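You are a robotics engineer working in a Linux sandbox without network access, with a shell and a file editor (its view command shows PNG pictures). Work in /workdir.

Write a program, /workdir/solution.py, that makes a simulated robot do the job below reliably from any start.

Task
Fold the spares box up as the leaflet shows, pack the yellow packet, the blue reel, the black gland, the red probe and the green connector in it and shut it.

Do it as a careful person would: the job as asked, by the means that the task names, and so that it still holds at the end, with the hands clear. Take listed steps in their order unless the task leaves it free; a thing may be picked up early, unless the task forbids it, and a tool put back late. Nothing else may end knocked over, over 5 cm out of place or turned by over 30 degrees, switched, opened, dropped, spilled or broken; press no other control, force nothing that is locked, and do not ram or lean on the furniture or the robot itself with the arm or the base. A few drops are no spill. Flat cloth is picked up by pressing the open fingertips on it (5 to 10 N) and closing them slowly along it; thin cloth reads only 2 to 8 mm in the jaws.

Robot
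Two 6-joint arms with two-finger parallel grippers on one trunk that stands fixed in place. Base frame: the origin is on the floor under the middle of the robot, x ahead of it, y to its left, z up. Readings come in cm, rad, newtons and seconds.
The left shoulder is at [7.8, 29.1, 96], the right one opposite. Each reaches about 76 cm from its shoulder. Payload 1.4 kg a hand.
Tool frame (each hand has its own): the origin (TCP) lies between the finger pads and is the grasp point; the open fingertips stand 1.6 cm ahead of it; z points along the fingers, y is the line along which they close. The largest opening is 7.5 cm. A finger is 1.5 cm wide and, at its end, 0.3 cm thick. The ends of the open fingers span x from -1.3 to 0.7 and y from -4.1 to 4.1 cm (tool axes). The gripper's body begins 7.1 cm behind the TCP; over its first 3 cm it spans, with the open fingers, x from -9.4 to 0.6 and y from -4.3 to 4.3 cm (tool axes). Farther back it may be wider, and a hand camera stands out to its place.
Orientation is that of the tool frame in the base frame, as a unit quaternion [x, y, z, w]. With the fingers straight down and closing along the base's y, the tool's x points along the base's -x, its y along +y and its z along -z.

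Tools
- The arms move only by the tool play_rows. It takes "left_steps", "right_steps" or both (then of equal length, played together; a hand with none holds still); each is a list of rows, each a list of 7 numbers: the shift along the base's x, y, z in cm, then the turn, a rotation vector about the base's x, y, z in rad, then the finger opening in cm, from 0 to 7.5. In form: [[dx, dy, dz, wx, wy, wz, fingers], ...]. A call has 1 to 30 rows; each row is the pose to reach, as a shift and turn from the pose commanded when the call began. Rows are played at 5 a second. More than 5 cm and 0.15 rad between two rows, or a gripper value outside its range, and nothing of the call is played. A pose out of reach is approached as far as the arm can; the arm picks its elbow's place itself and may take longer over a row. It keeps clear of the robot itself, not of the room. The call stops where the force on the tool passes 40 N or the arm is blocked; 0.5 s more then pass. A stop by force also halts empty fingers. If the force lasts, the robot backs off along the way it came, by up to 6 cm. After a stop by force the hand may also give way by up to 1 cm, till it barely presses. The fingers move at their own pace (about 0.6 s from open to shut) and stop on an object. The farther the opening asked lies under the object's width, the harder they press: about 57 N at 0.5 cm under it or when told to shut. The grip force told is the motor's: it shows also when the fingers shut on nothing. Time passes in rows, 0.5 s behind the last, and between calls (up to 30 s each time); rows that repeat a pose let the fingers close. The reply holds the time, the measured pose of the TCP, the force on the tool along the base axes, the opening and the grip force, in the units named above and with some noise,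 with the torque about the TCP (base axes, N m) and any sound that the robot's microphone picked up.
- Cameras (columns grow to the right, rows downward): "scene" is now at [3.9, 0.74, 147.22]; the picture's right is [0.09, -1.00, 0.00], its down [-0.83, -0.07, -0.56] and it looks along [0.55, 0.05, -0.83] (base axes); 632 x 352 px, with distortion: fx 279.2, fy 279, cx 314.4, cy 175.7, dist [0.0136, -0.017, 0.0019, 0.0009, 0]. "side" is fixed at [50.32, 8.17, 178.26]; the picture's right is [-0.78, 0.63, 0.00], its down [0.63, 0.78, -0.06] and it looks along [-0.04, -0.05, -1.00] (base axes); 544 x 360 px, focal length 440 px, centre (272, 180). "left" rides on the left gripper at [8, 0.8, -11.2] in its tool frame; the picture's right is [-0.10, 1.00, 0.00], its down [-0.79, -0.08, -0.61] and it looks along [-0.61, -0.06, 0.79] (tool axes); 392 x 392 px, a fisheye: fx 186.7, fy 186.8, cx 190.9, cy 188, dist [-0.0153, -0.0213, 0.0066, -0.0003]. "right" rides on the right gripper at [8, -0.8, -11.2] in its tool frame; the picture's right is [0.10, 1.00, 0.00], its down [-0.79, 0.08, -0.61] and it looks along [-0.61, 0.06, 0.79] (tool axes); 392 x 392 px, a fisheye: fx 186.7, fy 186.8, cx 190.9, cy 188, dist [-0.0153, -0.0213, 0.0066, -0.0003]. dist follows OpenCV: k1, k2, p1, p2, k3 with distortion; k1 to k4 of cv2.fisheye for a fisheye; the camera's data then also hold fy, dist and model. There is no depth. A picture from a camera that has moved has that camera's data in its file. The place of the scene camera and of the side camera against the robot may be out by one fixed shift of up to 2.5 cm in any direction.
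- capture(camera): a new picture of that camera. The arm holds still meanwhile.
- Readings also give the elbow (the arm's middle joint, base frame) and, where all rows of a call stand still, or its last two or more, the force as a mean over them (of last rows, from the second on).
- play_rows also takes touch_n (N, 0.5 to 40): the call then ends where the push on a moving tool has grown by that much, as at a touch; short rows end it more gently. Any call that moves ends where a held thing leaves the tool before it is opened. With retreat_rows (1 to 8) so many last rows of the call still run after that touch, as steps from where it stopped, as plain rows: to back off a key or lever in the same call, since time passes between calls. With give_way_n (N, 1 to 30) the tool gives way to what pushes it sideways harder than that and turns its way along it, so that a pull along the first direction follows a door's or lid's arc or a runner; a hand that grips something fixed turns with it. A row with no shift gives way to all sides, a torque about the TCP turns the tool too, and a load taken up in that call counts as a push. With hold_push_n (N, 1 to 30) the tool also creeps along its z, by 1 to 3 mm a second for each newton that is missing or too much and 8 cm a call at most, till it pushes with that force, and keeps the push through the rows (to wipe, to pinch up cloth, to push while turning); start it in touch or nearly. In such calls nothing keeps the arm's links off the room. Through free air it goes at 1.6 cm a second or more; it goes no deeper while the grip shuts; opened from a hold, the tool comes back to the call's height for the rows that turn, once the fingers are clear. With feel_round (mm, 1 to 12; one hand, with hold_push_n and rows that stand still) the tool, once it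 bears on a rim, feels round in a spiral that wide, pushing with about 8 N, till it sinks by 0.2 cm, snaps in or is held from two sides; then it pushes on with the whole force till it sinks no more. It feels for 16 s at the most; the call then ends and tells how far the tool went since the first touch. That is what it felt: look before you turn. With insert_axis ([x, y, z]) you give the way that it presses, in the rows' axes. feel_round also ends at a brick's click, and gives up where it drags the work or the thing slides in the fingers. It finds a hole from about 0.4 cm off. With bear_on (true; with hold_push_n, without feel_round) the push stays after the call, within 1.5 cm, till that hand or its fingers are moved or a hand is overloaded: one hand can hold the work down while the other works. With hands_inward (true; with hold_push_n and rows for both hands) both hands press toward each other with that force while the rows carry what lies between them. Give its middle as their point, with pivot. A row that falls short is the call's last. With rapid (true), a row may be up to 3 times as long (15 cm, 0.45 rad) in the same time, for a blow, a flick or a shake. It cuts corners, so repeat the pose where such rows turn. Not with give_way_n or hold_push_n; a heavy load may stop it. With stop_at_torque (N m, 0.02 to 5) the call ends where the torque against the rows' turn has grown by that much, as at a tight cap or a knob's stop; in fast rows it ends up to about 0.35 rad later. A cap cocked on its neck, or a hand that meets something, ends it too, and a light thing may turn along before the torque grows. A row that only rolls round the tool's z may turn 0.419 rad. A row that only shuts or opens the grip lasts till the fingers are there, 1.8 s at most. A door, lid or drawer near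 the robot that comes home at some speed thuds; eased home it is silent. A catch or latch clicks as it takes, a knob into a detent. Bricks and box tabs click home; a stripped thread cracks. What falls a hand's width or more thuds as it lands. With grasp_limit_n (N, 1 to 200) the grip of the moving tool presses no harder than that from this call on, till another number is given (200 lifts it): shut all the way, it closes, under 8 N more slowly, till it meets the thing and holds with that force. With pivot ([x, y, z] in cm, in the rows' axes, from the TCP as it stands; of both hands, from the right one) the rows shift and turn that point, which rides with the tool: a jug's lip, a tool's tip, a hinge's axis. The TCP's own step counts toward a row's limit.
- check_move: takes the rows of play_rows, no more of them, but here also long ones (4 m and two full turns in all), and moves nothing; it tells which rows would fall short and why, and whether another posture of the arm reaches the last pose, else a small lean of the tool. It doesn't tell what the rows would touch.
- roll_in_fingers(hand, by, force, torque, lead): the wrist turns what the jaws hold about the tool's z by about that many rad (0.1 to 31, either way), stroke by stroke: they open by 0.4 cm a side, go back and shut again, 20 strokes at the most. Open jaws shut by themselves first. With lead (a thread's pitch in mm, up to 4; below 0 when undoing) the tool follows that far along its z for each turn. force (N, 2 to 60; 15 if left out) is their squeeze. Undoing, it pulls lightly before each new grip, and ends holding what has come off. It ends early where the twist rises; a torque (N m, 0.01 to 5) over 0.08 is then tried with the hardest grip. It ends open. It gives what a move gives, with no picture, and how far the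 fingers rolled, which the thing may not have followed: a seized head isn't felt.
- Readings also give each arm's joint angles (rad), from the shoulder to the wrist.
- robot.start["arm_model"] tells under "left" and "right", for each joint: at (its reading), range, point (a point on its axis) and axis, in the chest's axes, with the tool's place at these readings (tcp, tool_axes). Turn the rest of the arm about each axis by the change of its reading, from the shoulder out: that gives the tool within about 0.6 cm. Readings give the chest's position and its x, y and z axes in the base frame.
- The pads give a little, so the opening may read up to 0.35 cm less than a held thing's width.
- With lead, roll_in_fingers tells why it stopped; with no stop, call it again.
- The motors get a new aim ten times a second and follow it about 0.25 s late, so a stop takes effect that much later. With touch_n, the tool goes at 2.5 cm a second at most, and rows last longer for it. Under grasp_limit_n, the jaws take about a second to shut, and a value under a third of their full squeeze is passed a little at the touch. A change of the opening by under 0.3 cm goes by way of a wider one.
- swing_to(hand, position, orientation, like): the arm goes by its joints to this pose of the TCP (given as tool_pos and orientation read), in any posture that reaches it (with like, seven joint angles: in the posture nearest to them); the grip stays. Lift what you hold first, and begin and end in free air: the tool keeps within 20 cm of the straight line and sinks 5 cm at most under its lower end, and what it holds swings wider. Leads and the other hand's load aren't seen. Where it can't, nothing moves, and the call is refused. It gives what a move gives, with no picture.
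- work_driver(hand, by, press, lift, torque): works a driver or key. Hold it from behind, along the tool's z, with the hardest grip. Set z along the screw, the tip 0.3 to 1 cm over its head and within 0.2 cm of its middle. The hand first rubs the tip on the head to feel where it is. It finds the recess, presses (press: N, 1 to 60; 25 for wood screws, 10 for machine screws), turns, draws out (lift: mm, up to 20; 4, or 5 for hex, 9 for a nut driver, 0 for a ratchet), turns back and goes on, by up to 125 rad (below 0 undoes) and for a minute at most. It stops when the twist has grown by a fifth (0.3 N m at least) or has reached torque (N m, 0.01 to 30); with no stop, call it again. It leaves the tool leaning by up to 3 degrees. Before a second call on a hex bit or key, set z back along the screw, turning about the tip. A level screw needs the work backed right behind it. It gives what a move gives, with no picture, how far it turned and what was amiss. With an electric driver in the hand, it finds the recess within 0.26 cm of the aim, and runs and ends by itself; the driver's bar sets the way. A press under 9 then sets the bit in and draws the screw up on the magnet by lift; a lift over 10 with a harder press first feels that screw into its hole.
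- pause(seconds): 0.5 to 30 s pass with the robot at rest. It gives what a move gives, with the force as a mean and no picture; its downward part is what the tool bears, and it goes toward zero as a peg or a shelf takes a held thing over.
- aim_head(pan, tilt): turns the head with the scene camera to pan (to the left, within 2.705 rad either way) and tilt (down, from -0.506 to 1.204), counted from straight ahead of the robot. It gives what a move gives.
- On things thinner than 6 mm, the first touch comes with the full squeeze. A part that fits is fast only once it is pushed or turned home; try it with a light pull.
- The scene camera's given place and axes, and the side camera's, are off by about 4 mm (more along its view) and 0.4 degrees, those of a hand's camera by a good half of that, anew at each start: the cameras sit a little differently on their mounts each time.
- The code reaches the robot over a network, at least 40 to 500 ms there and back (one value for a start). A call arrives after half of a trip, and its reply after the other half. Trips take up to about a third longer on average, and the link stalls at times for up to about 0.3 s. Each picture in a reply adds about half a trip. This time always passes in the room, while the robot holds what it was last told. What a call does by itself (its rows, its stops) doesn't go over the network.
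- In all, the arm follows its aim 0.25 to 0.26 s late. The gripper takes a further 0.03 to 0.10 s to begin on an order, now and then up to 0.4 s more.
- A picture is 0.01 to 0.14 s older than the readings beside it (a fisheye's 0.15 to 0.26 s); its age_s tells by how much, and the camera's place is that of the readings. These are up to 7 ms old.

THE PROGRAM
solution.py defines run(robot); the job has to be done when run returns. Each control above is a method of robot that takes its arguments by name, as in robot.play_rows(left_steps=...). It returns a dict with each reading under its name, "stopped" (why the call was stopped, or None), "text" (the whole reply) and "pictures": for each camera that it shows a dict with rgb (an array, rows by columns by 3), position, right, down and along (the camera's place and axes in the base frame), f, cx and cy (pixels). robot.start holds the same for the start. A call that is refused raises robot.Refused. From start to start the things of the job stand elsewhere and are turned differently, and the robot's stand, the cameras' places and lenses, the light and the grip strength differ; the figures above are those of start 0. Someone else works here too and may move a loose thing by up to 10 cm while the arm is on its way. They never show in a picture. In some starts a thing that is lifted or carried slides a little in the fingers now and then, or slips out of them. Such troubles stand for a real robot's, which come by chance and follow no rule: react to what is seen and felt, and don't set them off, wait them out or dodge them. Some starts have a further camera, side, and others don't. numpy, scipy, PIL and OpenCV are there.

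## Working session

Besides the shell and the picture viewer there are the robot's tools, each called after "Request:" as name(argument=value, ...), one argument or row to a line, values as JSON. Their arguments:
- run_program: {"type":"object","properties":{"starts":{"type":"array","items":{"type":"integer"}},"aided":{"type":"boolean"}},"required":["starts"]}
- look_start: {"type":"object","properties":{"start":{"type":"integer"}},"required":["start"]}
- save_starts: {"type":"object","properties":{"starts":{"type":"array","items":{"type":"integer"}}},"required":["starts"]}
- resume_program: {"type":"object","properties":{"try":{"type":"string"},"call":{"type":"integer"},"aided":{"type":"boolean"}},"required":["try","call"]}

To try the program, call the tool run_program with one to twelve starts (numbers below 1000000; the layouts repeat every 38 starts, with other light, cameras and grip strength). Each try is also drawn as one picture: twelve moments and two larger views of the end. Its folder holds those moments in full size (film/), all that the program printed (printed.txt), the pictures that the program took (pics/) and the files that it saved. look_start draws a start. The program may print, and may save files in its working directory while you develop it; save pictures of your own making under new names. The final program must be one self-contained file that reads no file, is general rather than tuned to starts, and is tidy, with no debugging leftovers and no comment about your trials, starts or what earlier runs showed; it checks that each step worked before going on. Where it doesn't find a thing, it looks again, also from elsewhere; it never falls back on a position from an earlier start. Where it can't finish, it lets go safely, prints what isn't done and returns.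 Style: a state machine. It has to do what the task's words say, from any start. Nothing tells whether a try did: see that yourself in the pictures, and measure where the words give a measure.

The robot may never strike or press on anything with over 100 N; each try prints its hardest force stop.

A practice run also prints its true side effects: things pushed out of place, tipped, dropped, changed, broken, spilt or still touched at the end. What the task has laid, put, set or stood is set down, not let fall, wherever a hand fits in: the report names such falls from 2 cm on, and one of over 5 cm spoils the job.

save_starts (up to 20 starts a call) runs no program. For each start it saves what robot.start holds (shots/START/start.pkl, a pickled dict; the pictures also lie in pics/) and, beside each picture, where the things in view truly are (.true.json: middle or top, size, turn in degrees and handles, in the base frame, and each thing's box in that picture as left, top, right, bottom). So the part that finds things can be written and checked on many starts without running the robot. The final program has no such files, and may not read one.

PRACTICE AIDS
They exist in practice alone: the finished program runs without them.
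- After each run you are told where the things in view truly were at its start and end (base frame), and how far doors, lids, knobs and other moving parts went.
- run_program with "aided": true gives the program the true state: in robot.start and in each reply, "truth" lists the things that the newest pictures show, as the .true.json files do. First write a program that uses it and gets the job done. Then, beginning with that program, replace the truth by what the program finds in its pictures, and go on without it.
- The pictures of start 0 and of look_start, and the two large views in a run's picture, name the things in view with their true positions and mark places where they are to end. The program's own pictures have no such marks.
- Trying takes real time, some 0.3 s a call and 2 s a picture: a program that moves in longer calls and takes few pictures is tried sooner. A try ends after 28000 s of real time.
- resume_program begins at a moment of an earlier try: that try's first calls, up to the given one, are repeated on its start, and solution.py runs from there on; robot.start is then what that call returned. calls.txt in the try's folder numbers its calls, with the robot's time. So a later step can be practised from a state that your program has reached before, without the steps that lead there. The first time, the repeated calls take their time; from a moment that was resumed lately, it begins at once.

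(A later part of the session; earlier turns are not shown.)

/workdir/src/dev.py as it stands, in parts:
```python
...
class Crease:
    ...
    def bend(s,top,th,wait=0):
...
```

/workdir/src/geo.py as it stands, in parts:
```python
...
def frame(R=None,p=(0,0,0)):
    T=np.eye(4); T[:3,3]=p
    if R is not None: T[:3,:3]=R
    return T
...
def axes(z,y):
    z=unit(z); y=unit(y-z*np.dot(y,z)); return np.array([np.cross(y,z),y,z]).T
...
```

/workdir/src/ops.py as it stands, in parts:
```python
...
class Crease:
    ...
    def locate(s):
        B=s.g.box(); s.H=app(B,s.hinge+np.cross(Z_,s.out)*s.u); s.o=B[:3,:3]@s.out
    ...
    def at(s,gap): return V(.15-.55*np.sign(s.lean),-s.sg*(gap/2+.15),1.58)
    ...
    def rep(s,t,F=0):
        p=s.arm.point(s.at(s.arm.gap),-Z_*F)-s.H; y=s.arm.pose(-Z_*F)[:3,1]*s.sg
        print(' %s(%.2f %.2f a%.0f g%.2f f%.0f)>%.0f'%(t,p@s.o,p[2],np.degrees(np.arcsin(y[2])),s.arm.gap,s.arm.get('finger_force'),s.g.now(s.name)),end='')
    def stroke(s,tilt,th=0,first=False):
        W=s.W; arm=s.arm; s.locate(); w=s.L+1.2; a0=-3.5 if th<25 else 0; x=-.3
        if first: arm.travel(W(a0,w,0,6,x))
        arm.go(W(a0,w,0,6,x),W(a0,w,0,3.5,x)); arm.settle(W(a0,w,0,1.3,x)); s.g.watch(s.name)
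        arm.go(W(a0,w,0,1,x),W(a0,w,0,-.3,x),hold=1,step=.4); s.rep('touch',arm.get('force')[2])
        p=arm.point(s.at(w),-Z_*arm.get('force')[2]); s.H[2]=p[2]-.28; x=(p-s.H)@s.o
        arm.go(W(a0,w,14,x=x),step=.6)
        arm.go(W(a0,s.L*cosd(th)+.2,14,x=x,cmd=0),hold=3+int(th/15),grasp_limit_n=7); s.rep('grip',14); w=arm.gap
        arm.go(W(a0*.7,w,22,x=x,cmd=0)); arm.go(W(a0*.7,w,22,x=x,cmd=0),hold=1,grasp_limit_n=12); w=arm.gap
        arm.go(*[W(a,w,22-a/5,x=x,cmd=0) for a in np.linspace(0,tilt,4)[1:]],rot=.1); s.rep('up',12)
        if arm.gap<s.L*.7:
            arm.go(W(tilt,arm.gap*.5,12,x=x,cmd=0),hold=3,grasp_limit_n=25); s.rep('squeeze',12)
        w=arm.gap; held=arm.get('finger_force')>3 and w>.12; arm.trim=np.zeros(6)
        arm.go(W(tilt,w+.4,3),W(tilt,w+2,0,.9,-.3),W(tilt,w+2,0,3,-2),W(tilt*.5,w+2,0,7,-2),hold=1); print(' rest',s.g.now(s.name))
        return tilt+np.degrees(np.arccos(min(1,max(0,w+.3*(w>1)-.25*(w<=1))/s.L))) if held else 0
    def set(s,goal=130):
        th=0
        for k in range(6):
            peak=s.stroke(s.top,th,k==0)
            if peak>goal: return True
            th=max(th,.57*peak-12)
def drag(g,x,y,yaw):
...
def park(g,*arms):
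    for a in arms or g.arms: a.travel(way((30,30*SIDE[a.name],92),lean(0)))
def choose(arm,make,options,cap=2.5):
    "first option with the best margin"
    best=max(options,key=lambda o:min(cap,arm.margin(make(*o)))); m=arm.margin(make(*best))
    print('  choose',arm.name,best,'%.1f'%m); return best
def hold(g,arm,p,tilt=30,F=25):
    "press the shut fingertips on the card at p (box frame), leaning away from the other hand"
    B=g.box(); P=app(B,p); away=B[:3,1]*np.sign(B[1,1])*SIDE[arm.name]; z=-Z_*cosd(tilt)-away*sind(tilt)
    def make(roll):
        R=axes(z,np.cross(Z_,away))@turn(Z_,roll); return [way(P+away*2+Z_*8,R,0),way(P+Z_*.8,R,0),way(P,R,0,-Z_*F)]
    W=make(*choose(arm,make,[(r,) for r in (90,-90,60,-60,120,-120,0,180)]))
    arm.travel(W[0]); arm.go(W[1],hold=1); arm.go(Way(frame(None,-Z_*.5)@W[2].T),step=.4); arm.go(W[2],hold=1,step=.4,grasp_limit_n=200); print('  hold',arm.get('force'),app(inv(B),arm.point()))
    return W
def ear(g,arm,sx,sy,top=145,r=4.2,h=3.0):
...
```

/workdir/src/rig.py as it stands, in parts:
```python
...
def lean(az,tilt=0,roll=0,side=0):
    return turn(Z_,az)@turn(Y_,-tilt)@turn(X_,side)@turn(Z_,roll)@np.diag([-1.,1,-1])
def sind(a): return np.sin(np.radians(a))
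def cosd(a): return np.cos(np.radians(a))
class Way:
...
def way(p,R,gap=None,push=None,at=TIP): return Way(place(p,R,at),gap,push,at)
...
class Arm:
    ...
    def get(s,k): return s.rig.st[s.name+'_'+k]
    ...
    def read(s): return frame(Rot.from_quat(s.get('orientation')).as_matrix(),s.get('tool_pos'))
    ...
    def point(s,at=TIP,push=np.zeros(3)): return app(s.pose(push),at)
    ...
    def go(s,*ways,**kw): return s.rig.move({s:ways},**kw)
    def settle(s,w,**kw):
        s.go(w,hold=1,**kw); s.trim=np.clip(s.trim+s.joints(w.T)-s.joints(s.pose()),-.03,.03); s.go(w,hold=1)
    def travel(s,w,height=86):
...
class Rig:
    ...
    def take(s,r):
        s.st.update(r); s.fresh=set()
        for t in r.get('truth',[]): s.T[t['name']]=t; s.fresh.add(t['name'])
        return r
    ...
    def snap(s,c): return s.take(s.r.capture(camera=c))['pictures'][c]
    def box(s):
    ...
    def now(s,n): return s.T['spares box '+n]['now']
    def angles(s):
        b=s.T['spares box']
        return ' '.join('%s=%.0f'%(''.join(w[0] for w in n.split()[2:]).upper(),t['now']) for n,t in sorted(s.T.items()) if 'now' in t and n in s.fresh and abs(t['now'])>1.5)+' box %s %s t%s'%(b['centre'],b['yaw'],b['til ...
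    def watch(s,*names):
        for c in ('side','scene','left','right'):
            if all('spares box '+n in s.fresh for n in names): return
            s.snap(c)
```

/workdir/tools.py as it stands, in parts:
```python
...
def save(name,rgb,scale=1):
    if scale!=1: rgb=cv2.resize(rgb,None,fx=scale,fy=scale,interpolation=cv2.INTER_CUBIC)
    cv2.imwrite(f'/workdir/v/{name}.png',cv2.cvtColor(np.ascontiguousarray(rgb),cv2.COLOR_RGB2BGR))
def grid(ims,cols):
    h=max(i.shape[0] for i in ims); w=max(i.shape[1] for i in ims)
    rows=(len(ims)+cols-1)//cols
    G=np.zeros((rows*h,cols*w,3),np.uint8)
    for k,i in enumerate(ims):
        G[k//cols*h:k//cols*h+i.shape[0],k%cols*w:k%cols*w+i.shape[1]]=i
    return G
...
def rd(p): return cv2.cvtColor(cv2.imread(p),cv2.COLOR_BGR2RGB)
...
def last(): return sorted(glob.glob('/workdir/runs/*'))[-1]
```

View /workdir/v/s0leaf.png

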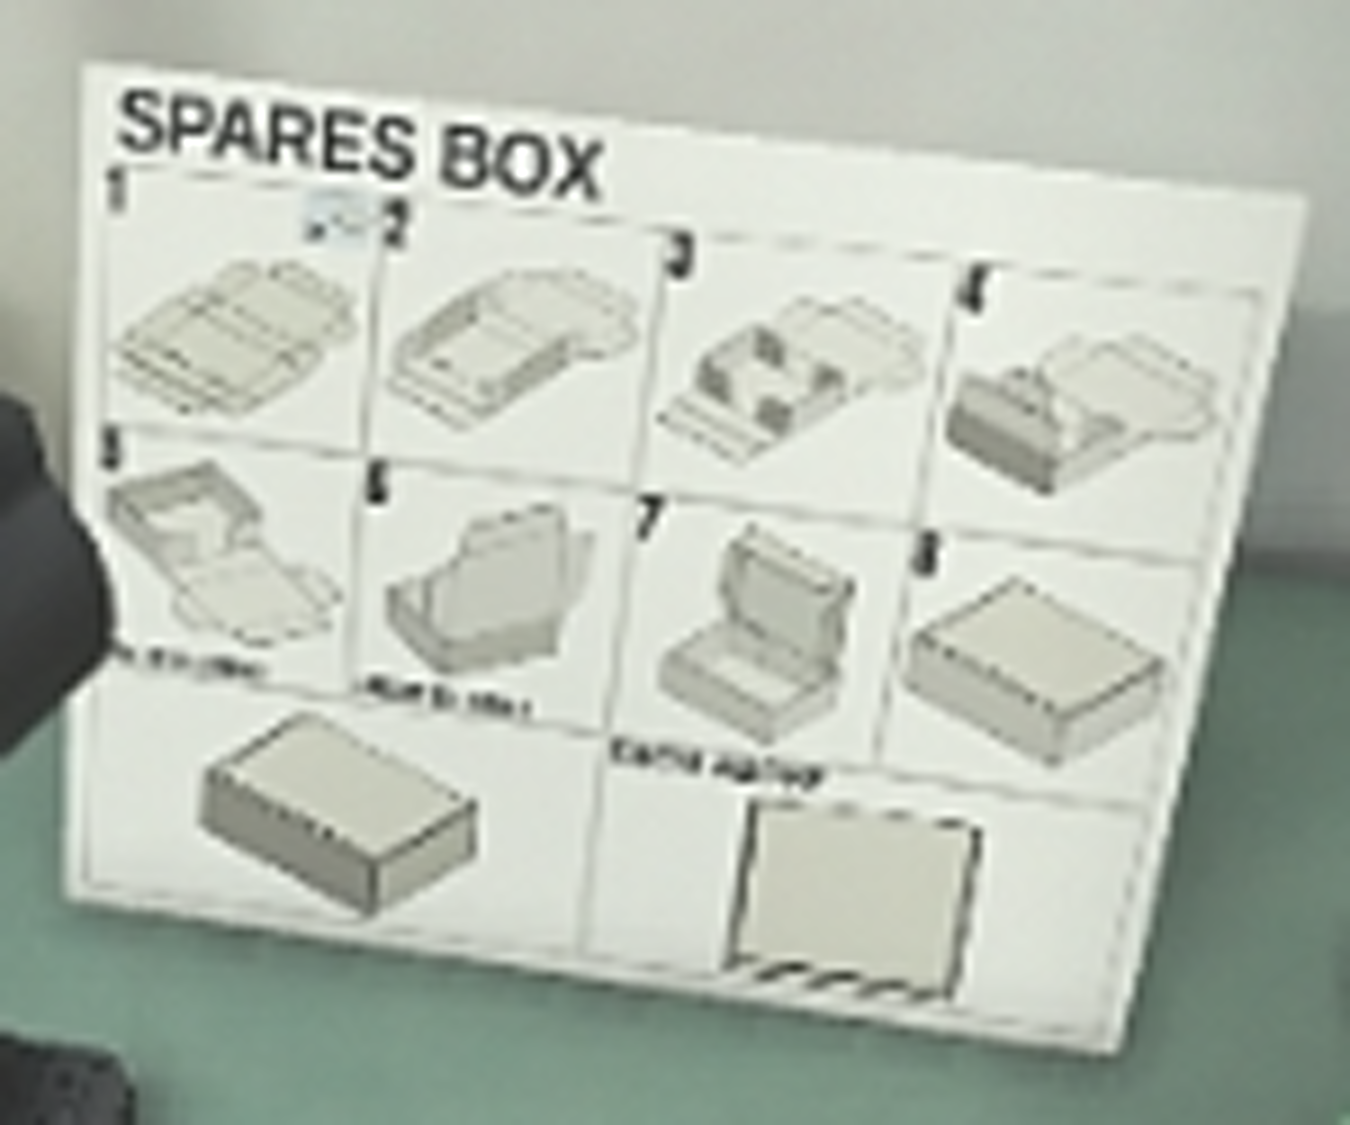

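View /workdir/runs/033_start33/film.png

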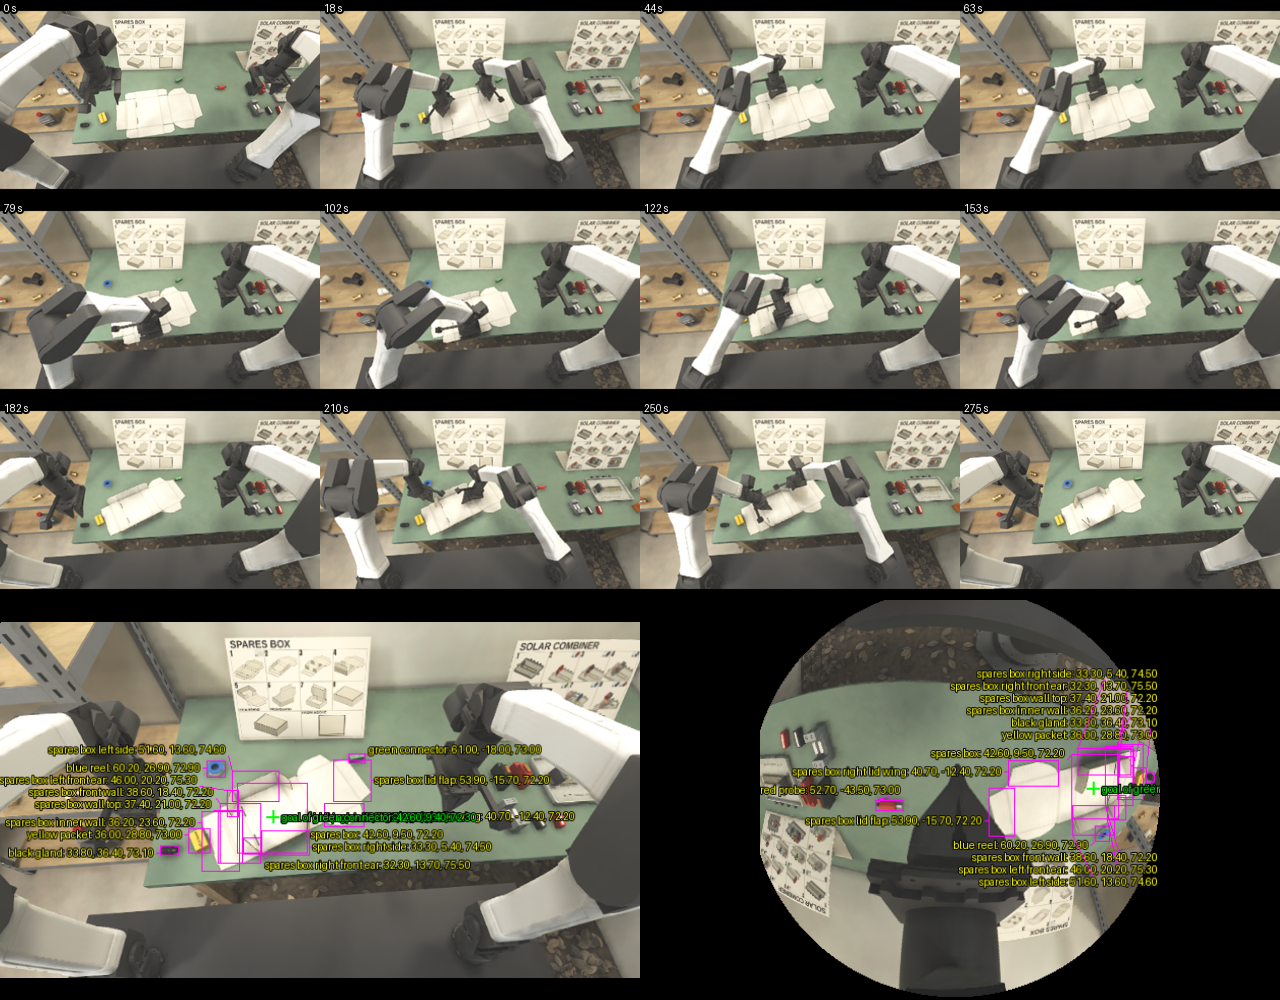

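```bash
cd /workdir
python3 - <<'E'
import re
p='/workdir/src/ops.py'; s=open(p).read()
s=s.replace("""    def set(s,goal=130):""","""    def bend(s,top,th=45,r0=1.3):
        arm=s.arm; s.locate(); w=min(7.5,s.L*cosd(th-12)+2); mid=V(.15,0,1.58)
        def G(a,x,r,gap,F=0): return way(s.H+Z_*.14+s.o*(x-r*sind(a))+Z_*r*cosd(a),s.R(a),gap,-Z_*F,mid)
        arm.go(G(0,w/2-1,6.5,w)); arm.settle(G(0,w/2-1,r0+1,w)); arm.go(G(0,w/2-1,r0,w))
        arm.go(*[G(0,(w/2-1)*t,r0,w*t) for t in (.75,.5,.25,0)],hold=3,grasp_limit_n=30); s.rep('grip')
        arm.go(*[G(a,0,r0,0,2) for a in np.linspace(0,top,5)[1:]],rot=.1,hold=1); s.rep('bent',2); arm.trim=np.zeros(6)
        arm.go(G(top,0,r0,1.5),G(top*.6,0,r0+1,3),G(top*.3,0,4,4),G(top*.3,0,8,4),hold=1); print(' rest',s.g.now(s.name),s.g.angles())
    def fold(s,top=56):
        p=s.stroke(s.top,0,True); p=s.stroke(s.top,.57*p-12); s.bend(top)
    def set(s,goal=130):""")
s=s.replace("w=s.L+1.2; a0","w=s.L*cosd(max(0,th-8))+1.2; a0")
s+='''
def carry(g,name,x,y,z=72,yaw=None):
    t=g.T[name]; c=V(*t['centre']); sz=t['size']; az=t['yaw']+(90 if sz[0]<sz[1] else 0); w=min(sz[:2])
    arm=max(g.arms,key=lambda a:c[1]*SIDE[a.name]); P=V(c[0],c[1],72.4); Q=V(x,y,z+.45)
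    def make(a,b,tilt): return [way(P+Z_*8,lean(a,tilt),w+2),way(P,lean(a,tilt),w+2),way(Q+Z_*8,lean(b,tilt),0),way(Q,lean(b,tilt),0)]
    W=make(*choose(arm,make,[(az+k,az+k if yaw is None else yaw+m,t) for t in (0,15,30) for k in (0,180) for m in (0,180)],1.5))
    arm.travel(W[0]); arm.settle(Way(frame(None,Z_*2.5)@W[1].T)); arm.go(W[1],step=1.5); arm.go(Way(None,0),hold=3,grasp_limit_n=15); print('  grip',name,arm.gap)
    arm.go(Way(W[0].T)); arm.travel(W[2],80); arm.settle(Way(frame(None,Z_*1.5)@W[3].T)); arm.go(W[3],step=.8,hold=1); arm.go(Way(None,w+1),hold=2); arm.go(Way(W[2].T))
def front(g,arm):
    B=g.box(); Y=B[:3,1]; g.watch('front wall','inner wall','wall top')
    def make(sg,t0):
        def R(t): return axes(Y*sind(t)-Z_*cosd(t),sg*Y)
        def W(y,z,t,gap=0,F=0): return way(app(B,(0,y,z)),R(t),gap,Y*F,V(.15,sg*(gap/2+.15),1.58))
        A=[W(-20,6,t0),W(-19.5,.6,t0),W(-16.5,.6,t0)]
        L=[W(-7.15-r*cosd(a),.14+r*sind(a),t0*(1-a/180)) for a,r in ((15,9),(30,8.7),(45,8.5),(60,8.5),(75,8.5),(90,8.5))]
        O=[W(-6.8+3.8*sind(a),5.3+3.8*cosd(a),t0/2*max(0,1-a/90),gap) for a,gap in ((25,1.5),(50,3),(75,4.5),(100,5.2),(120,4.6),(140,3.6))]
        S=[W(-5.3,1.8,0,2.4),W(-6.2,1.6,0,1)]
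        return A+L+O+S+[W(-5.6,1.6,0,2.5),W(-5.6,8,0,2.5)]
    W=make(*choose(arm,make,[(sg,t) for t in (40,30) for sg in (1,-1)]))
    arm.travel(W[0]); arm.go(W[1],hold=1,step=1.5)
    for k,w in enumerate(W[2:-2]):
        arm.go(w,step=1.2,hold=1); print(k,g.angles(),arm.get('force'),arm.gap)
    arm.go(Way(None,0),hold=3,grasp_limit_n=40); print('sq',g.angles(),arm.gap)
    arm.go(W[-2],hold=1); arm.go(W[-1]); print('rel',g.angles())
'''
open(p,'w').write(s)
E
cat > solution.py <<'E'
import sys; sys.path.insert(0,'/workdir/src')
from ops import *
def run(robot):
    g=Rig(robot,33); park(g)
    carry(g,'yellow packet',48,38); carry(g,'black gland',40,44); carry(g,'green connector',58,-32); park(g); g.snap('side')
    drag(g,40,7,197); park(g); g.snap('side')
    c=Crease(g,[g.left],'inner wall',(0,-12.4),(0,-1),5.45,(0,),45); c.stroke(45,0,True); print(g.angles())
    for n,sx in (('left',-1),('right',1)):
        Crease(g,[g.left],n+' side',(9.15*sx,0),(sx,0),5.1,(0,-2,2,-4,4)).fold()
    park(g,g.left)
    W=hold(g,g.right,V(0,4,.28))
    ear(g,g.left,-1,-1); ear(g,g.left,1,-1)
    g.right.go(W[1],W[0]); park(g)
    W=hold(g,g.left,V(0,-2,.28))
    ear(g,g.right,-1,1); ear(g,g.right,1,1)
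    g.left.go(W[1],W[0]); park(g)
    g.snap('side'); print(g.angles())
E
```

```text
(no output)
```

Request:
run_program(
  starts=[33],
  aided=true,
)

```text
start 33: the program ran to its end; ended at 291 s after 168 calls; force stops 0; side effects: spare gland on the floor; spare gland was dropped, not set down; picture: runs/034_start33/film.png
truly, at the start (base frame, cm): spares box middle [39.9, 2.1, 72.1], turned -176.0 degrees; yellow packet middle [37.2, 27.1, 73.0], turned 24.0 degrees; spares box inside top [39.9, 1.9, 72.3], turned -176.0 degrees; blue reel middle [60.2, 26.9, 72.9], turned -42.0 degrees; black gland middle [33.8, 36.4, 73.1], turned 178.0 degrees; red probe middle [52.7, -43.5, 73.0], turned 3.0 degrees; green connector middle [60.2, -18.3, 73.0], turned -63.0 degrees; surge arrester socket middle [37.0, -58.5, 74.3], turned -83.0 degrees; black plug-in fuse middle [35.0, -66.0, 73.1], turned -86.0 degrees; black fuse holder middle [50.0, -60.5, 75.1], turned -94.0 degrees; red fuse holder middle [50.0, -66.5, 75.1], turned -85.0 degrees; red plug-in fuse middle [35.0, -72.0, 73.1], turned -98.0 degrees; spares box right front ear middle [27.5, 11.0, 72.1], turned to -0.0 degrees (shut 90.0, open 0.0); spares box inner wall middle [38.8, 17.5, 72.1], turned to -0.0 degrees (shut 90.0, open 0.0); spares box wall top middle [39.0, 14.7, 72.1], turned to -0.0 degrees (shut 90.0, open 0.0); spares box front wall middle [39.2, 11.8, 72.1], turned to -0.0 degrees (shut 90.0, open 0.0)
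truly, at the end (base frame, cm): spares box middle [39.9, 6.1, 72.2], turned -165.0 degrees; yellow packet middle [47.8, 37.6, 73.0], turned 24.0 degrees; spares box inside top [39.9, 5.9, 72.3], turned -165.0 degrees; blue reel middle [60.2, 26.9, 72.9], turned -42.0 degrees; red probe middle [52.7, -43.5, 73.0], turned 3.0 degrees; green connector middle [58.3, -32.5, 72.7], turned -62.0 degrees; spares box inner wall middle [35.8, 20.9, 72.8], turned to 11.1 degrees (shut 90.0, open 0.0); spares box wall top middle [36.6, 18.3, 72.2], turned to 3.1 degrees (shut 90.0, open 0.0); spares box right front ear middle [30.7, 11.8, 75.4], turned to 67.8 degrees (shut 90.0, open 0.0); spares box right lid wing middle [34.7, -15.3, 72.2], turned to 0.2 degrees (shut 90.0, open 0.0); spares box front wall middle [37.3, 15.5, 72.2], turned to 0.0 degrees (shut 90.0, open 0.0); spares box left front ear middle [44.9, 16.1, 75.3], turned to 58.1 degrees (shut 90.0, open 0.0); spares box lid flap middle [47.1, -20.6, 72.2], turned to 0.1 degrees (shut 90.0, open 0.0); spares box lid middle [44.8, -12.2, 72.2], turned to 0.0 degrees (shut 90.0, open 0.0); spares box right back ear middle [34.8, -3.5, 75.4], turned to 68.1 degrees (shut 90.0, open 0.0); spares box right side middle [30.3, 3.5, 74.6], turned to 72.6 degrees (shut 90.0, open 0.0)
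truly, parts that move: spares box right front ear turns from 90 (shut) to 0 (open) degrees: -0 at the start, -10.8 to 131.5 on the way, 67.8 at the end; spares box inner wall turns from 90 (shut) to 0 (open) degrees: -0 at the start, -0 to 34.4 on the way, 11.1 at the end; spares box wall top turns from 90 (shut) to 0 (open) degrees: -0 at the start, -0 to 16.8 on the way, 3.1 at the end; spares box front wall turns from 90 (shut) to 0 (open) degrees: -0 at the start, -0.2 to 0.2 on the way, 0 at the end; spares box right lid wing turns from 90 (shut) to 0 (open) degrees: 0 at the start, 0 to 0.2 on the way, 0.2 at the end; spares box lid flap turns from 90 (shut) to 0 (open) degrees: 0 at the start, 0 to 0.1 on the way, 0.1 at the end; spares box lid turns from 90 (shut) to 0 (open) degrees: 0 at the start, -0.1 to 0 on the way, 0 at the end; spares box right back ear turns from 90 (shut) to 0 (open) degrees: 0 at the start, -10.8 to 132.1 on the way, 68.1 at the end
 a-3 g6.29 f0)>0 grip(0.39 0.11 a-3 g4.93 f5)>-0 up(0.15 0.38 a52 g4.68 f12)>55 rest 22.9
 touch(-0.24 0.21 a0 g6.12 f0)>23 grip(-0.14 0.19 a0 g5.01 f5)>23 up(-0.05 0.50 a53 g4.31 f10)>77 rest 35.8
 grip(-1.21 2.10 a-1 g1.68 f6)>54 bent(-0.92 1.60 a57 g0.27 f30)>142 rest 73.9 IW=11 LS=74 WT=3 box [39.4, 5.6, 72.2] -165.0 t0
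right side left (-4, -1, -10, np.float64(2.184362557503782))
 touch(-0.31 0.19 a-4 g6.34 f0)>0 grip(-0.16 0.24 a-4 g5.16 f6)>0 up(-0.04 0.34 a52 g4.68 f11)>56 rest 23.7
 touch(-0.39 0.22 a-0 g6.14 f0)>24 grip(-0.13 0.23 a-0 g4.60 f5)>24 up(-0.25 0.47 a52 g3.94 f10)>83 rest 40.5
 grip(-1.30 2.18 a-1 g1.49 f18)>56 bent(-1.32 1.41 a55 g0.29 f31)>142 rest 73.8 IW=11 LS=74 RS=74 WT=3 box [40.0, 6.2, 72.2] -165.0 t0
  choose right (-90,) 6.0
  hold [0.1, 1.5, 23.9] [-0.06  4.5  -0.37]
  choose left (70, 0) 7.3
   IW=11 LFE=36 LS=89 RS=74 WT=3 box [40.0, 6.1, 72.1] -165.0 t0 [1.9, 0.2, -1.6]
   IW=11 LFE=80 LS=90 RS=74 WT=3 box [40.0, 6.1, 72.1] -165.0 t0 [2.2, 1.1, -0.8]
   IW=11 LFE=132 LS=82 RS=74 WT=3 box [40.0, 6.1, 72.1] -165.0 t0 [-1.0, 1.4, 0.1]
left front ear IW=11 LFE=68 LS=73 RS=74 WT=3 box [40.0, 6.1, 72.1] -165.0 t0
  choose left (70, 0) 3.6
   IW=11 LS=73 RFE=30 RS=92 WT=3 box [40.0, 6.1, 72.1] -165.0 t0 [-2.0, 1.0, 1.0]
   IW=11 LFE=68 LS=73 RFE=71 RS=92 WT=3 box [40.0, 6.1, 72.1] -165.0 t0 [-1.6, 1.1, 1.2]
   IW=11 LFE=68 LS=73 RFE=132 RS=69 WT=3 box [40.0, 6.1, 72.1] -165.0 t0 [-1.1, 1.2, 0.4]
right front ear IW=11 LFE=68 LS=73 RFE=68 RS=69 WT=3 box [40.0, 6.1, 72.1] -165.0 t0
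  choose left (90,) 15.1
  hold [-0.6, -0.4, 24.9] [ 0.12 -2.6  -0.39]
  choose right (70, 16) 3.3
   LBE=29 LFE=58 LS=92 RFE=68 RS=69 WT=3 box [39.9, 6.1, 72.1] -165.0 t0 [2.5, -0.4, -0.1]
   IW=11 LBE=76 LFE=58 LS=92 RFE=68 RS=69 WT=3 box [39.9, 6.1, 72.1] -165.0 t0 [2.0, -0.3, -1.1]
   IW=11 LBE=137 LFE=58 LS=91 RFE=68 RS=69 WT=3 box [39.9, 6.1, 72.1] -165.0 t0 [-1.2, -1.1, 0.8]
left back ear IW=11 LBE=70 LFE=58 LS=91 RFE=68 RS=69 WT=3 box [39.9, 6.1, 72.1] -165.0 t0
  choose right (70, 0) 1.7
   LFE=58 LS=90 RBE=29 RFE=68 RS=92 WT=3 box [39.9, 6.1, 72.1] -165.0 t0 [-2.2, -0.2, 0.3]
   IW=11 LBE=70 LFE=58 LS=90 RBE=77 RFE=68 RS=92 WT=3 box [39.9, 6.1, 72.1] -165.0 t0 [-1.9, -2.1, 0.6]
   IW=11 LBE=70 LFE=58 LS=90 RBE=132 RFE=68 RS=75 WT=3 box [39.9, 6.1, 72.1] -165.0 t0 [0.5, 0.1, 0.7]
right back ear IW=11 LBE=70 LFE=58 LS=90 RBE=68 RFE=68 RS=73 WT=3 box [39.9, 6.1, 72.1] -165.0 t0
IW=11 LFE=58 RBE=68 RFE=68 RS=73 WT=3 box [39.9, 6.1, 72.2] -165.0 t0
```

```bash
cd /workdir
cat > solution.py <<'E'
import sys; sys.path.insert(0,'/workdir/src')
from ops import *
def run(robot):
    g=Rig(robot,33); g.snap('side'); print(g.angles())
    W=hold(g,g.right,V(0,3,.28),40)
    front(g,g.left)
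    g.right.go(W[1],W[0]); park(g)
    g.snap('side'); print(g.angles())
E
```

```text
(no output)
```

Request:
resume_program(
  try="034_start33",
  call=168,
  aided=true,
)

```text
start 33: the program ran to its end; ended at 345 s after 35 calls; force stops 0; side effects: spare gland on the floor; spare gland was dropped, not set down; picture: runs/035_start33/film.png
truly, at the start (base frame, cm): spares box middle [39.9, 2.1, 72.1], turned -176.0 degrees; yellow packet middle [37.2, 27.1, 73.0], turned 24.0 degrees; spares box inside top [39.9, 1.9, 72.3], turned -176.0 degrees; blue reel middle [60.2, 26.9, 72.9], turned -42.0 degrees; black gland middle [33.8, 36.4, 73.1], turned 178.0 degrees; red probe middle [52.7, -43.5, 73.0], turned 3.0 degrees; green connector middle [60.2, -18.3, 73.0], turned -63.0 degrees; surge arrester socket middle [37.0, -58.5, 74.3], turned -83.0 degrees; black plug-in fuse middle [35.0, -66.0, 73.1], turned -86.0 degrees; black fuse holder middle [50.0, -60.5, 75.1], turned -94.0 degrees; red fuse holder middle [50.0, -66.5, 75.1], turned -85.0 degrees; red plug-in fuse middle [35.0, -72.0, 73.1], turned -98.0 degrees; spares box right front ear middle [27.5, 11.0, 72.1], turned to -0.0 degrees (shut 90.0, open 0.0); spares box inner wall middle [38.8, 17.5, 72.1], turned to -0.0 degrees (shut 90.0, open 0.0); spares box wall top middle [39.0, 14.7, 72.1], turned to -0.0 degrees (shut 90.0, open 0.0); spares box front wall middle [39.2, 11.8, 72.1], turned to -0.0 degrees (shut 90.0, open 0.0)
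truly, at the end (base frame, cm): spares box middle [41.9, 7.4, 72.2], turned -165.0 degrees; yellow packet middle [47.9, 37.5, 73.0], turned 24.0 degrees; spares box inside top [42.0, 7.3, 72.3], turned -165.0 degrees; blue reel middle [60.2, 26.9, 72.9], turned -42.0 degrees; black gland middle [41.9, 12.3, 1.1], turned -158.0 degrees; red probe middle [52.7, -43.5, 73.0], turned 3.0 degrees; green connector middle [58.4, -32.2, 73.0], turned -63.0 degrees; spares box inner wall middle [38.0, 22.4, 72.4], turned to 6.1 degrees (shut 90.0, open 0.0); spares box right front ear middle [32.9, 13.3, 75.4], turned to 67.6 degrees (shut 90.0, open 0.0); spares box wall top middle [38.7, 19.6, 72.2], turned to -0.9 degrees (shut 90.0, open 0.0); spares box front wall middle [39.5, 16.8, 72.2], turned to -0.0 degrees (shut 90.0, open 0.0); spares box right lid wing middle [36.5, -13.9, 72.2], turned to 0.4 degrees (shut 90.0, open 0.0); spares box left front ear middle [47.0, 17.2, 75.3], turned to 61.9 degrees (shut 90.0, open 0.0); spares box lid flap middle [48.9, -19.4, 72.2], turned to 0.2 degrees (shut 90.0, open 0.0); spares box right side middle [32.4, 4.9, 74.6], turned to 73.5 degrees (shut 90.0, open 0.0); spares box lid middle [46.7, -10.9, 72.2], turned to -0.0 degrees (shut 90.0, open 0.0)
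truly, parts that move: spares box right front ear turns from 90 (shut) to 0 (open) degrees: -0 at the start, -10.5 to 132.2 on the way, 67.6 at the end; spares box inner wall turns from 90 (shut) to 0 (open) degrees: -0 at the start, -0 to 12.7 on the way, 6.1 at the end; spares box wall top turns from 90 (shut) to 0 (open) degrees: -0 at the start, -0.9 to 5.3 on the way, -0.9 at the end; spares box front wall turns from 90 (shut) to 0 (open) degrees: -0 at the start, -0.1 to 0.3 on the way, -0 at the end; spares box right lid wing turns from 90 (shut) to 0 (open) degrees: 0 at the start, 0 to 0.5 on the way, 0.4 at the end; spares box lid flap turns from 90 (shut) to 0 (open) degrees: 0 at the start, 0 to 0.3 on the way, 0.2 at the end; spares box lid turns from 90 (shut) to 0 (open) degrees: 0 at the start, -0.2 to 0.1 on the way, -0 at the end; spares box right back ear turns from 90 (shut) to 0 (open) degrees: 0 at the start, -10.5 to 134.4 on the way, 68.8 at the end
IW=6 LFE=62 RBE=69 RFE=68 box [40.0, 6.2, 72.2] -165.0 t0
  choose right (-90,) 6.8
  hold [-4.1, -1.2, 28.9] [-0.25  4.22 -0.52]
  choose left (-1, 40) 10.1
0 IW=5 LBE=63 LFE=62 LS=92 RBE=69 RS=74 box [41.9, 7.4, 72.1] -165.0 t0 [-2.1, 3.5, 0.5] 0.0
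1 IW=13 LBE=63 LFE=62 LS=92 RBE=69 RS=74 WT=5 box [41.9, 7.4, 72.1] -165.0 t0 [-1.2, 4.6, -1.2] 0.0
2 IW=6 LBE=63 LFE=62 RBE=69 RFE=68 RS=74 box [41.9, 7.4, 72.1] -165.0 t0 [0.7, -0.2, -2.1] 0.0
3 IW=6 LBE=63 LFE=62 RBE=69 RFE=68 RS=74 box [41.9, 7.4, 72.1] -165.0 t0 [0.1, -0.2, -0.8] 0.0
4 IW=6 LBE=63 LFE=62 RBE=69 RFE=68 RS=74 box [41.9, 7.4, 72.1] -165.0 t0 [0.8, 0.3, -0.7] 0.0
5 IW=6 LBE=63 LFE=62 RBE=69 RFE=68 RS=74 box [41.9, 7.4, 72.1] -165.0 t0 [-0.4, 0.7, -0.5] 0.0
6 LBE=63 LFE=62 LS=92 RBE=69 RFE=68 RS=74 box [41.9, 7.4, 72.1] -165.0 t0 [-1.2, 0.5, -0.7] 0.0
7 LBE=63 LFE=62 LS=92 RBE=69 RFE=68 RS=74 box [41.9, 7.4, 72.1] -165.0 t0 [-0.9, 0.8, 0.8] 1.5
8 LBE=63 LFE=62 LS=92 RBE=69 RFE=68 RS=74 box [41.9, 7.4, 72.1] -165.0 t0 [-1.4, 0.0, 0.0] 2.99
9 LBE=63 LFE=62 LS=92 RBE=69 RFE=68 RS=74 box [41.9, 7.4, 72.1] -165.0 t0 [-1.0, 0.9, 0.4] 4.49
10 IW=6 LBE=63 LFE=62 RBE=69 RFE=68 RS=74 box [41.9, 7.4, 72.1] -165.0 t0 [1.3, 0.1, 0.2] 5.2
11 IW=6 LBE=63 LFE=62 RBE=69 RFE=68 RS=74 box [41.9, 7.4, 72.1] -165.0 t0 [-0.5, 0.0, 0.1] 4.61
12 IW=6 LBE=63 LFE=62 RBE=69 RFE=68 RS=74 box [41.9, 7.4, 72.1] -165.0 t0 [1.3, -1.6, 0.2] 3.63
13 IW=6 LBE=63 LFE=62 RBE=69 RFE=68 RS=74 box [41.9, 7.4, 72.1] -165.0 t0 [0.9, -1.1, 0.8] 2.38
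14 IW=6 LBE=63 LFE=62 RBE=69 RFE=68 RS=74 box [41.9, 7.4, 72.1] -165.0 t0 [-0.1, -0.3, 1.7] 0.99
sq IW=6 LBE=63 LFE=62 RBE=69 RFE=68 RS=74 box [41.9, 7.4, 72.1] -165.0 t0 0.04
rel LBE=63 LFE=62 LS=92 RBE=69 RFE=68 RS=74 box [41.9, 7.4, 72.1] -165.0 t0
IW=6 LFE=62 RFE=68 RS=74 box [41.9, 7.4, 72.2] -165.0 t0
```

```bash
cd /workdir && ls runs/035_start33/film runs/035_start33/pics && python3 -c "
from tools import *
fs=sorted(glob.glob(last()+'/film/*.png'))
print(rd(fs[0]).shape)
save('a',grid([rd(f)[110:310,140:440] for f in fs[-4:]],2),2)"
```

```text
runs/035_start33/film:
00_0s.png
01_18s.png
02_45s.png
03_64s.png
04_82s.png
05_106s.png
06_128s.png
07_164s.png
08_191s.png
09_231s.png
10_295s.png
11_345s.png

runs/035_start33/pics:
203_side.json
203_side.png
205_side.json
205_side.png
211_side.json
211_side.png
212_scene.json
212_scene.png
213_left.json
213_left.png
214_right.json
214_right.png
239_side.json
239_side.png
(400, 640, 3)
```

View /workdir/v/a.png

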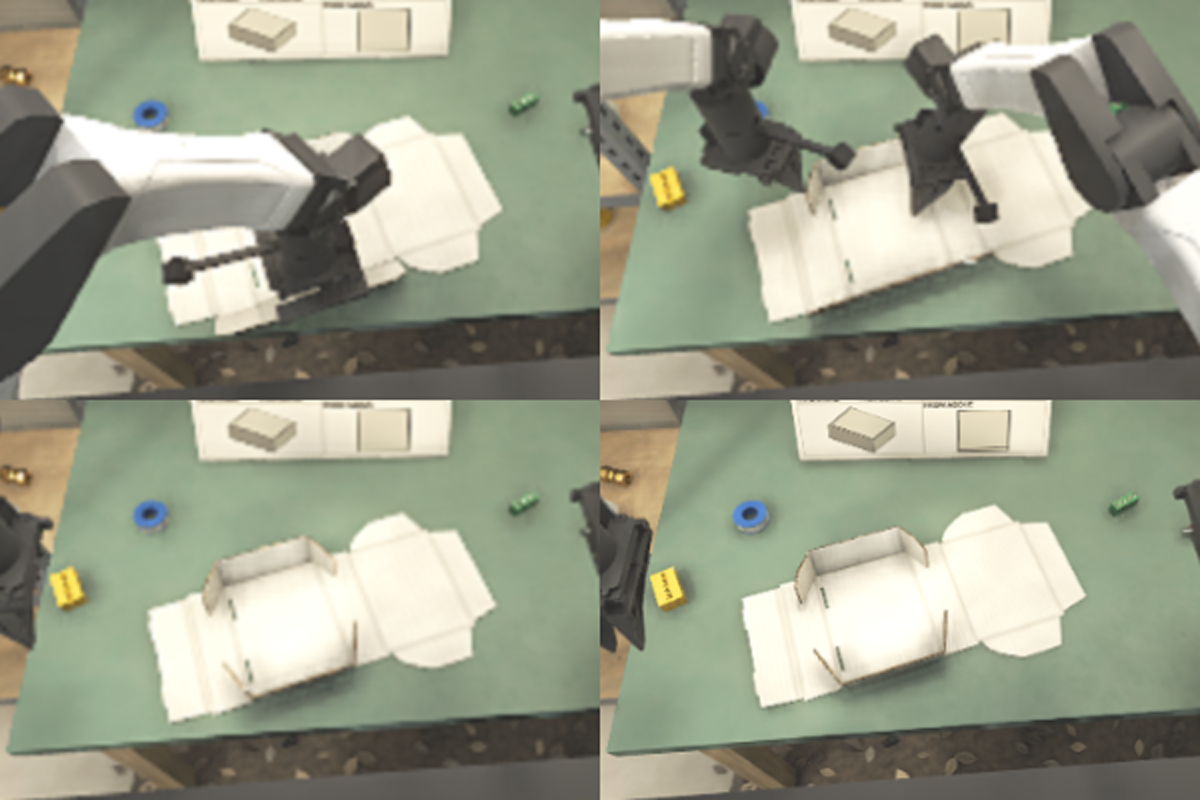

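```bash
cd /workdir && python3 - <<'E'
p='/workdir/src/ops.py'; s=open(p).read()
s=s.replace("""    def fold(s,top=56):""","""    def deep(s,tilt,th,dmax=3.5,wait=0):
        W=s.W; arm=s.arm; s.locate(); e=s.L*cosd(max(0,th-8)); d=min(dmax,7.5-e-.7); w=d+e+.7; a0=-3; x=-d
        arm.go(W(a0,w,0,7,x),W(a0,w,0,3.5,x)); arm.settle(W(a0,w,0,1.3,x)); s.g.watch(s.name)
        arm.go(W(a0,w,0,1,x),W(a0,w,0,-.3,x),hold=1,step=.4); s.rep('touch',arm.get('force')[2])
        p=arm.point(s.at(w),-Z_*arm.get('force')[2]); s.H[2]=p[2]-.28; x=(p-s.H)@s.o
        arm.go(W(a0,w,16,x=x),step=.6)
        arm.go(W(a0,d+s.L*cosd(th),16,x=x,cmd=0),hold=4,grasp_limit_n=7); s.rep('grip',16)
        for a in np.linspace(0,tilt,4)[1:]:
            arm.go(W(a,arm.gap-.3,20-a/8,x=x,cmd=0),rot=.1,grasp_limit_n=10); s.rep('up',15)
        for k in range(8):
            w=arm.gap; n=max(0,w-1.2); arm.go(W(tilt,n,15,x=x),hold=2,grasp_limit_n=25); s.rep('sq',15)
            if arm.gap>w-.25: break
        if wait: s.g.take(s.g.r.pause(seconds=wait)); s.rep('wait',15)
        w=arm.gap; arm.trim=np.zeros(6)
        arm.go(W(tilt,w+1,6,x=x),W(tilt,w+2,0,.6,x),W(tilt,d+3,0,1,x),W(tilt*.5,d+3,0,3,x),W(tilt*.5,d+3,0,7,x),hold=1); print(' rest',s.g.now(s.name),s.g.angles())
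    def fold(s,top=56):""")
open(p,'w').write(s)
E
cat > solution.py <<'E'
import sys; sys.path.insert(0,'/workdir/src')
from ops import *
def run(robot):
    g=Rig(robot,33); park(g)
    carry(g,'yellow packet',50,36); carry(g,'green connector',58,-34); park(g); g.snap('side')
    drag(g,42,2,168); park(g); g.snap('side')
    for n,sx in (('left',-1),('right',1)):
        c=Crease(g,[g.right],n+' lid wing',(8.68*sx,20.5),(sx,0),4.27,(0,-1,1),45)
        p=c.stroke(45,0,True); c.deep(45,20); c.deep(30,70,4.7,0 if sx<0 else 20)
    c=Crease(g,[g.right],'lid flap',(0,25.57),(0,1),4.33,(0,-2,2),45)
    p=c.stroke(45,0,True); c.deep(45,20); c.deep(30,70,4.7)
    park(g)
    g.snap('side'); print(g.angles())
E
```

```text
(no output)
```

Request:
run_program(
  starts=[33],
  aided=true,
)

```text
start 33: the program ran to its end; ended at 272 s after 153 calls; force stops 0; side effects: none; picture: runs/036_start33/film.png
truly, at the start (base frame, cm): spares box middle [39.9, 2.1, 72.1], turned -176.0 degrees; yellow packet middle [37.2, 27.1, 73.0], turned 24.0 degrees; spares box inside top [39.9, 1.9, 72.3], turned -176.0 degrees; blue reel middle [60.2, 26.9, 72.9], turned -42.0 degrees; black gland middle [33.8, 36.4, 73.1], turned 178.0 degrees; red probe middle [52.7, -43.5, 73.0], turned 3.0 degrees; green connector middle [60.2, -18.3, 73.0], turned -63.0 degrees; surge arrester socket middle [37.0, -58.5, 74.3], turned -83.0 degrees; black plug-in fuse middle [35.0, -66.0, 73.1], turned -86.0 degrees; black fuse holder middle [50.0, -60.5, 75.1], turned -94.0 degrees; red fuse holder middle [50.0, -66.5, 75.1], turned -85.0 degrees; red plug-in fuse middle [35.0, -72.0, 73.1], turned -98.0 degrees; spares box right front ear middle [27.5, 11.0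, 72.1], turned to -0.0 degrees (shut 90.0, open 0.0); spares box inner wall middle [38.8, 17.5, 72.1], turned to -0.0 degrees (shut 90.0, open 0.0); spares box wall top middle [39.0, 14.7, 72.1], turned to -0.0 degrees (shut 90.0, open 0.0); spares box front wall middle [39.2, 11.8, 72.1], turned to -0.0 degrees (shut 90.0, open 0.0)
truly, at the end (base frame, cm): spares box middle [39.9, -0.1, 72.2], turned 170.0 degrees; yellow packet middle [50.2, 36.2, 73.0], turned 24.0 degrees; spares box inside top [39.9, -0.2, 72.3], turned 170.0 degrees; blue reel middle [60.2, 26.9, 72.9], turned -42.0 degrees; black gland middle [33.8, 36.4, 73.1], turned 178.0 degrees; red probe middle [52.7, -43.5, 73.0], turned 3.0 degrees; green connector middle [58.2, -34.1, 73.0], turned -64.0 degrees; spares box lid flap middle [35.2, -27.3, 72.2], turned to 0.3 degrees (shut 90.0, open 0.0); spares box right lid wing middle [28.2, -17.5, 74.1], turned to 95.4 degrees (shut 90.0, open 0.0); spares box lid middle [36.7, -18.7, 72.1], turned to 0.0 degrees (shut 90.0, open 0.0); spares box right front ear middle [30.1, 11.6, 72.2], turned to 0.1 degrees (shut 90.0, open 0.0); spares box left lid wing middle [47.1, -20.8, 72.2], turned to 0.6 degrees (shut 90.0, open 0.0); spares box inner wall middle [42.6, 15.2, 72.2], turned to 0.0 degrees (shut 90.0, open 0.0); spares box wall top middle [42.1, 12.4, 72.2], turned to 0.1 degrees (shut 90.0, open 0.0); spares box back wall middle [38.3, -9.6, 72.1], turned to 0.0 degrees (shut 90.0, open 0.0); spares box right back ear middle [26.7, -7.6, 72.2], turned to 0.2 degrees (shut 90.0, open 0.0)
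truly, parts that move: spares box right front ear turns from 90 (shut) to 0 (open) degrees: -0 at the start, -0 to 0.1 on the way, 0.1 at the end; spares box inner wall turns from 90 (shut) to 0 (open) degrees: -0 at the start, -0 to -0 on the way, 0 at the end; spares box wall top turns from 90 (shut) to 0 (open) degrees: -0 at the start, -0 to 0.2 on the way, 0.1 at the end; spares box front wall turns from 90 (shut) to 0 (open) degrees: -0 at the start, -0 to -0 on the way, 0 at the end; spares box right lid wing turns from 90 (shut) to 0 (open) degrees: 0 at the start, 0 to 159.2 on the way, 95.4 at the end; spares box lid flap turns from 90 (shut) to 0 (open) degrees: 0 at the start, -0.2 to 0.5 on the way, 0.3 at the end; spares box lid turns from 90 (shut) to 0 (open) degrees: 0 at the start, 0 to 0.1 on the way, 0 at the end; spares box right back ear turns from 90 (shut) to 0 (open) degrees: 0 at the start, 0 to 0.2 on the way, 0.2 at the end
)>0 up(-1.91 0.07 a15 g4.26 f0)>0 up(-1.82 0.10 a29 g0.24 f0)>0  stopped: stopped in row 3 (right hand): the arm was blocked; the commanded pose is now the measured one
 up(-1.03 1.56 a48 g0.00 f41)>0  stopped: stopped in row 7 (right hand): the arm was blocked; the commanded pose is now the measured one
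 sq(-1.28 1.53 a48 g0.00 f40)>0 rest 0.4  box [42.2, 1.5, 72.2] 175.0 t0
 touch(-5.56 0.80 a-5 g7.37 f0)>-0 grip(-3.51 -0.40 a-0 g5.18 f1)>-0 up(-3.21 -0.44 a12 g3.23 f0)>0 up(-3.96 -0.51 a21 g1.45 f0)>0  stopped: stopped in row 2 (right hand): the arm was blocked (hand on something outside); the commanded pose is now the measured one
 up(-3.41 0.44 a32 g0.02 f31)>1  stopped: stopped in row 6 (right hand): the arm was blocked (hand on something outside); the commanded pose is now the measured one
 sq(-4.25 0.40 a32 g0.02 f31)>1 rest 0.6  box [40.6, 1.6, 72.2] 172.0 t0
right lid wing right (0, 1, 0, np.float64(2.4826145881472836))
 touch(0.36 0.14 a-5 g5.49 f0)>0 grip(0.61 0.19 a-7 g3.71 f0)>0 up(0.44 0.45 a42 g3.64 f9)>47 rest 15.3
 touch(-1.91 0.14 a-5 g7.46 f0)>15 grip(-1.72 0.13 a-7 g5.61 f9)>15 up(-1.51 0.11 a13 g5.06 f11)>44 up(-0.91 0.20 a29 g4.18 f6)>62 up(-0.39 0.31 a45 g3.59 f14)>73 sq(-0.40 0.73 a47 g3.03 f23)>80 sq(-0.39 1.19 a47 g2.44 f21)>86 sq(-1.11 0.26 a44 g1.12 f0)>128 sq(-0.84 0.51 a45 g0.24 f26)>136 sq(-0.83 0.51 a45 g0.24 f26)>136 rest 73.9 RLW=74 box [40.2, 1.3, 72.2] 171.0 t0
 touch(-4.06 0.13 a-5 g7.34 f0)>74 grip(-3.91 0.15 a-5 g7.14 f4)>74 up(-3.78 0.12 a7 g6.22 f0)>74 up(-3.72 0.13 a16 g4.84 f0)>90 up(-3.52 0.22 a27 g3.12 f1)>123 sq(-3.35 0.19 a28 g1.84 f0)>152 sq(-3.31 0.20 a30 g1.34 f24)>159 sq(-3.32 0.19 a30 g1.33 f24)>159 wait(-3.28 0.21 a30 g1.30 f23)>159 rest 95.6 RLW=96 box [39.9, 1.4, 72.2] 171.0 t0
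lid flap right (0, -1, 0, np.float64(4.925441290884268))
 touch(0.29 0.06 a-2 g5.54 f0)>0 grip(0.50 0.23 a-3 g5.27 f5)>0 up(0.99 0.34 a44 g1.34 f0)>0 squeeze(1.04 0.25 a47 g0.01 f40)>0 rest 0.2
 touch(-2.01 0.09 a-2 g7.48 f0)>0 grip(-1.82 0.18 a-2 g7.08 f6)>0 up(-1.51 0.21 a15 g5.20 f0)>0 up(-1.37 0.26 a30 g2.91 f0)>0 up(-1.12 0.35 a46 g0.31 f0)>0 sq(-1.34 0.24 a47 g0.00 f41)>0 sq(-1.34 0.24 a47 g0.00 f40)>0 rest 0.2 RLW=95 box [40.0, 0.4, 72.2] 170.0 t0
 touch(-3.83 0.22 a-1 g7.38 f0)>-0 grip(-3.14 0.07 a-0 g6.85 f6)>-0 up(-2.92 0.04 a10 g5.11 f0)>0 up(-2.11 0.10 a19 g0.01 f29)>0 up(-2.41 0.08 a33 g0.01 f29)>0 sq(-2.38 0.11 a33 g0.01 f29)>0 rest 0.3 RLW=95 box [39.9, -0.1, 72.2] 170.0 t0
RLW=95 box [39.9, -0.1, 72.2] 170.0 t0
```

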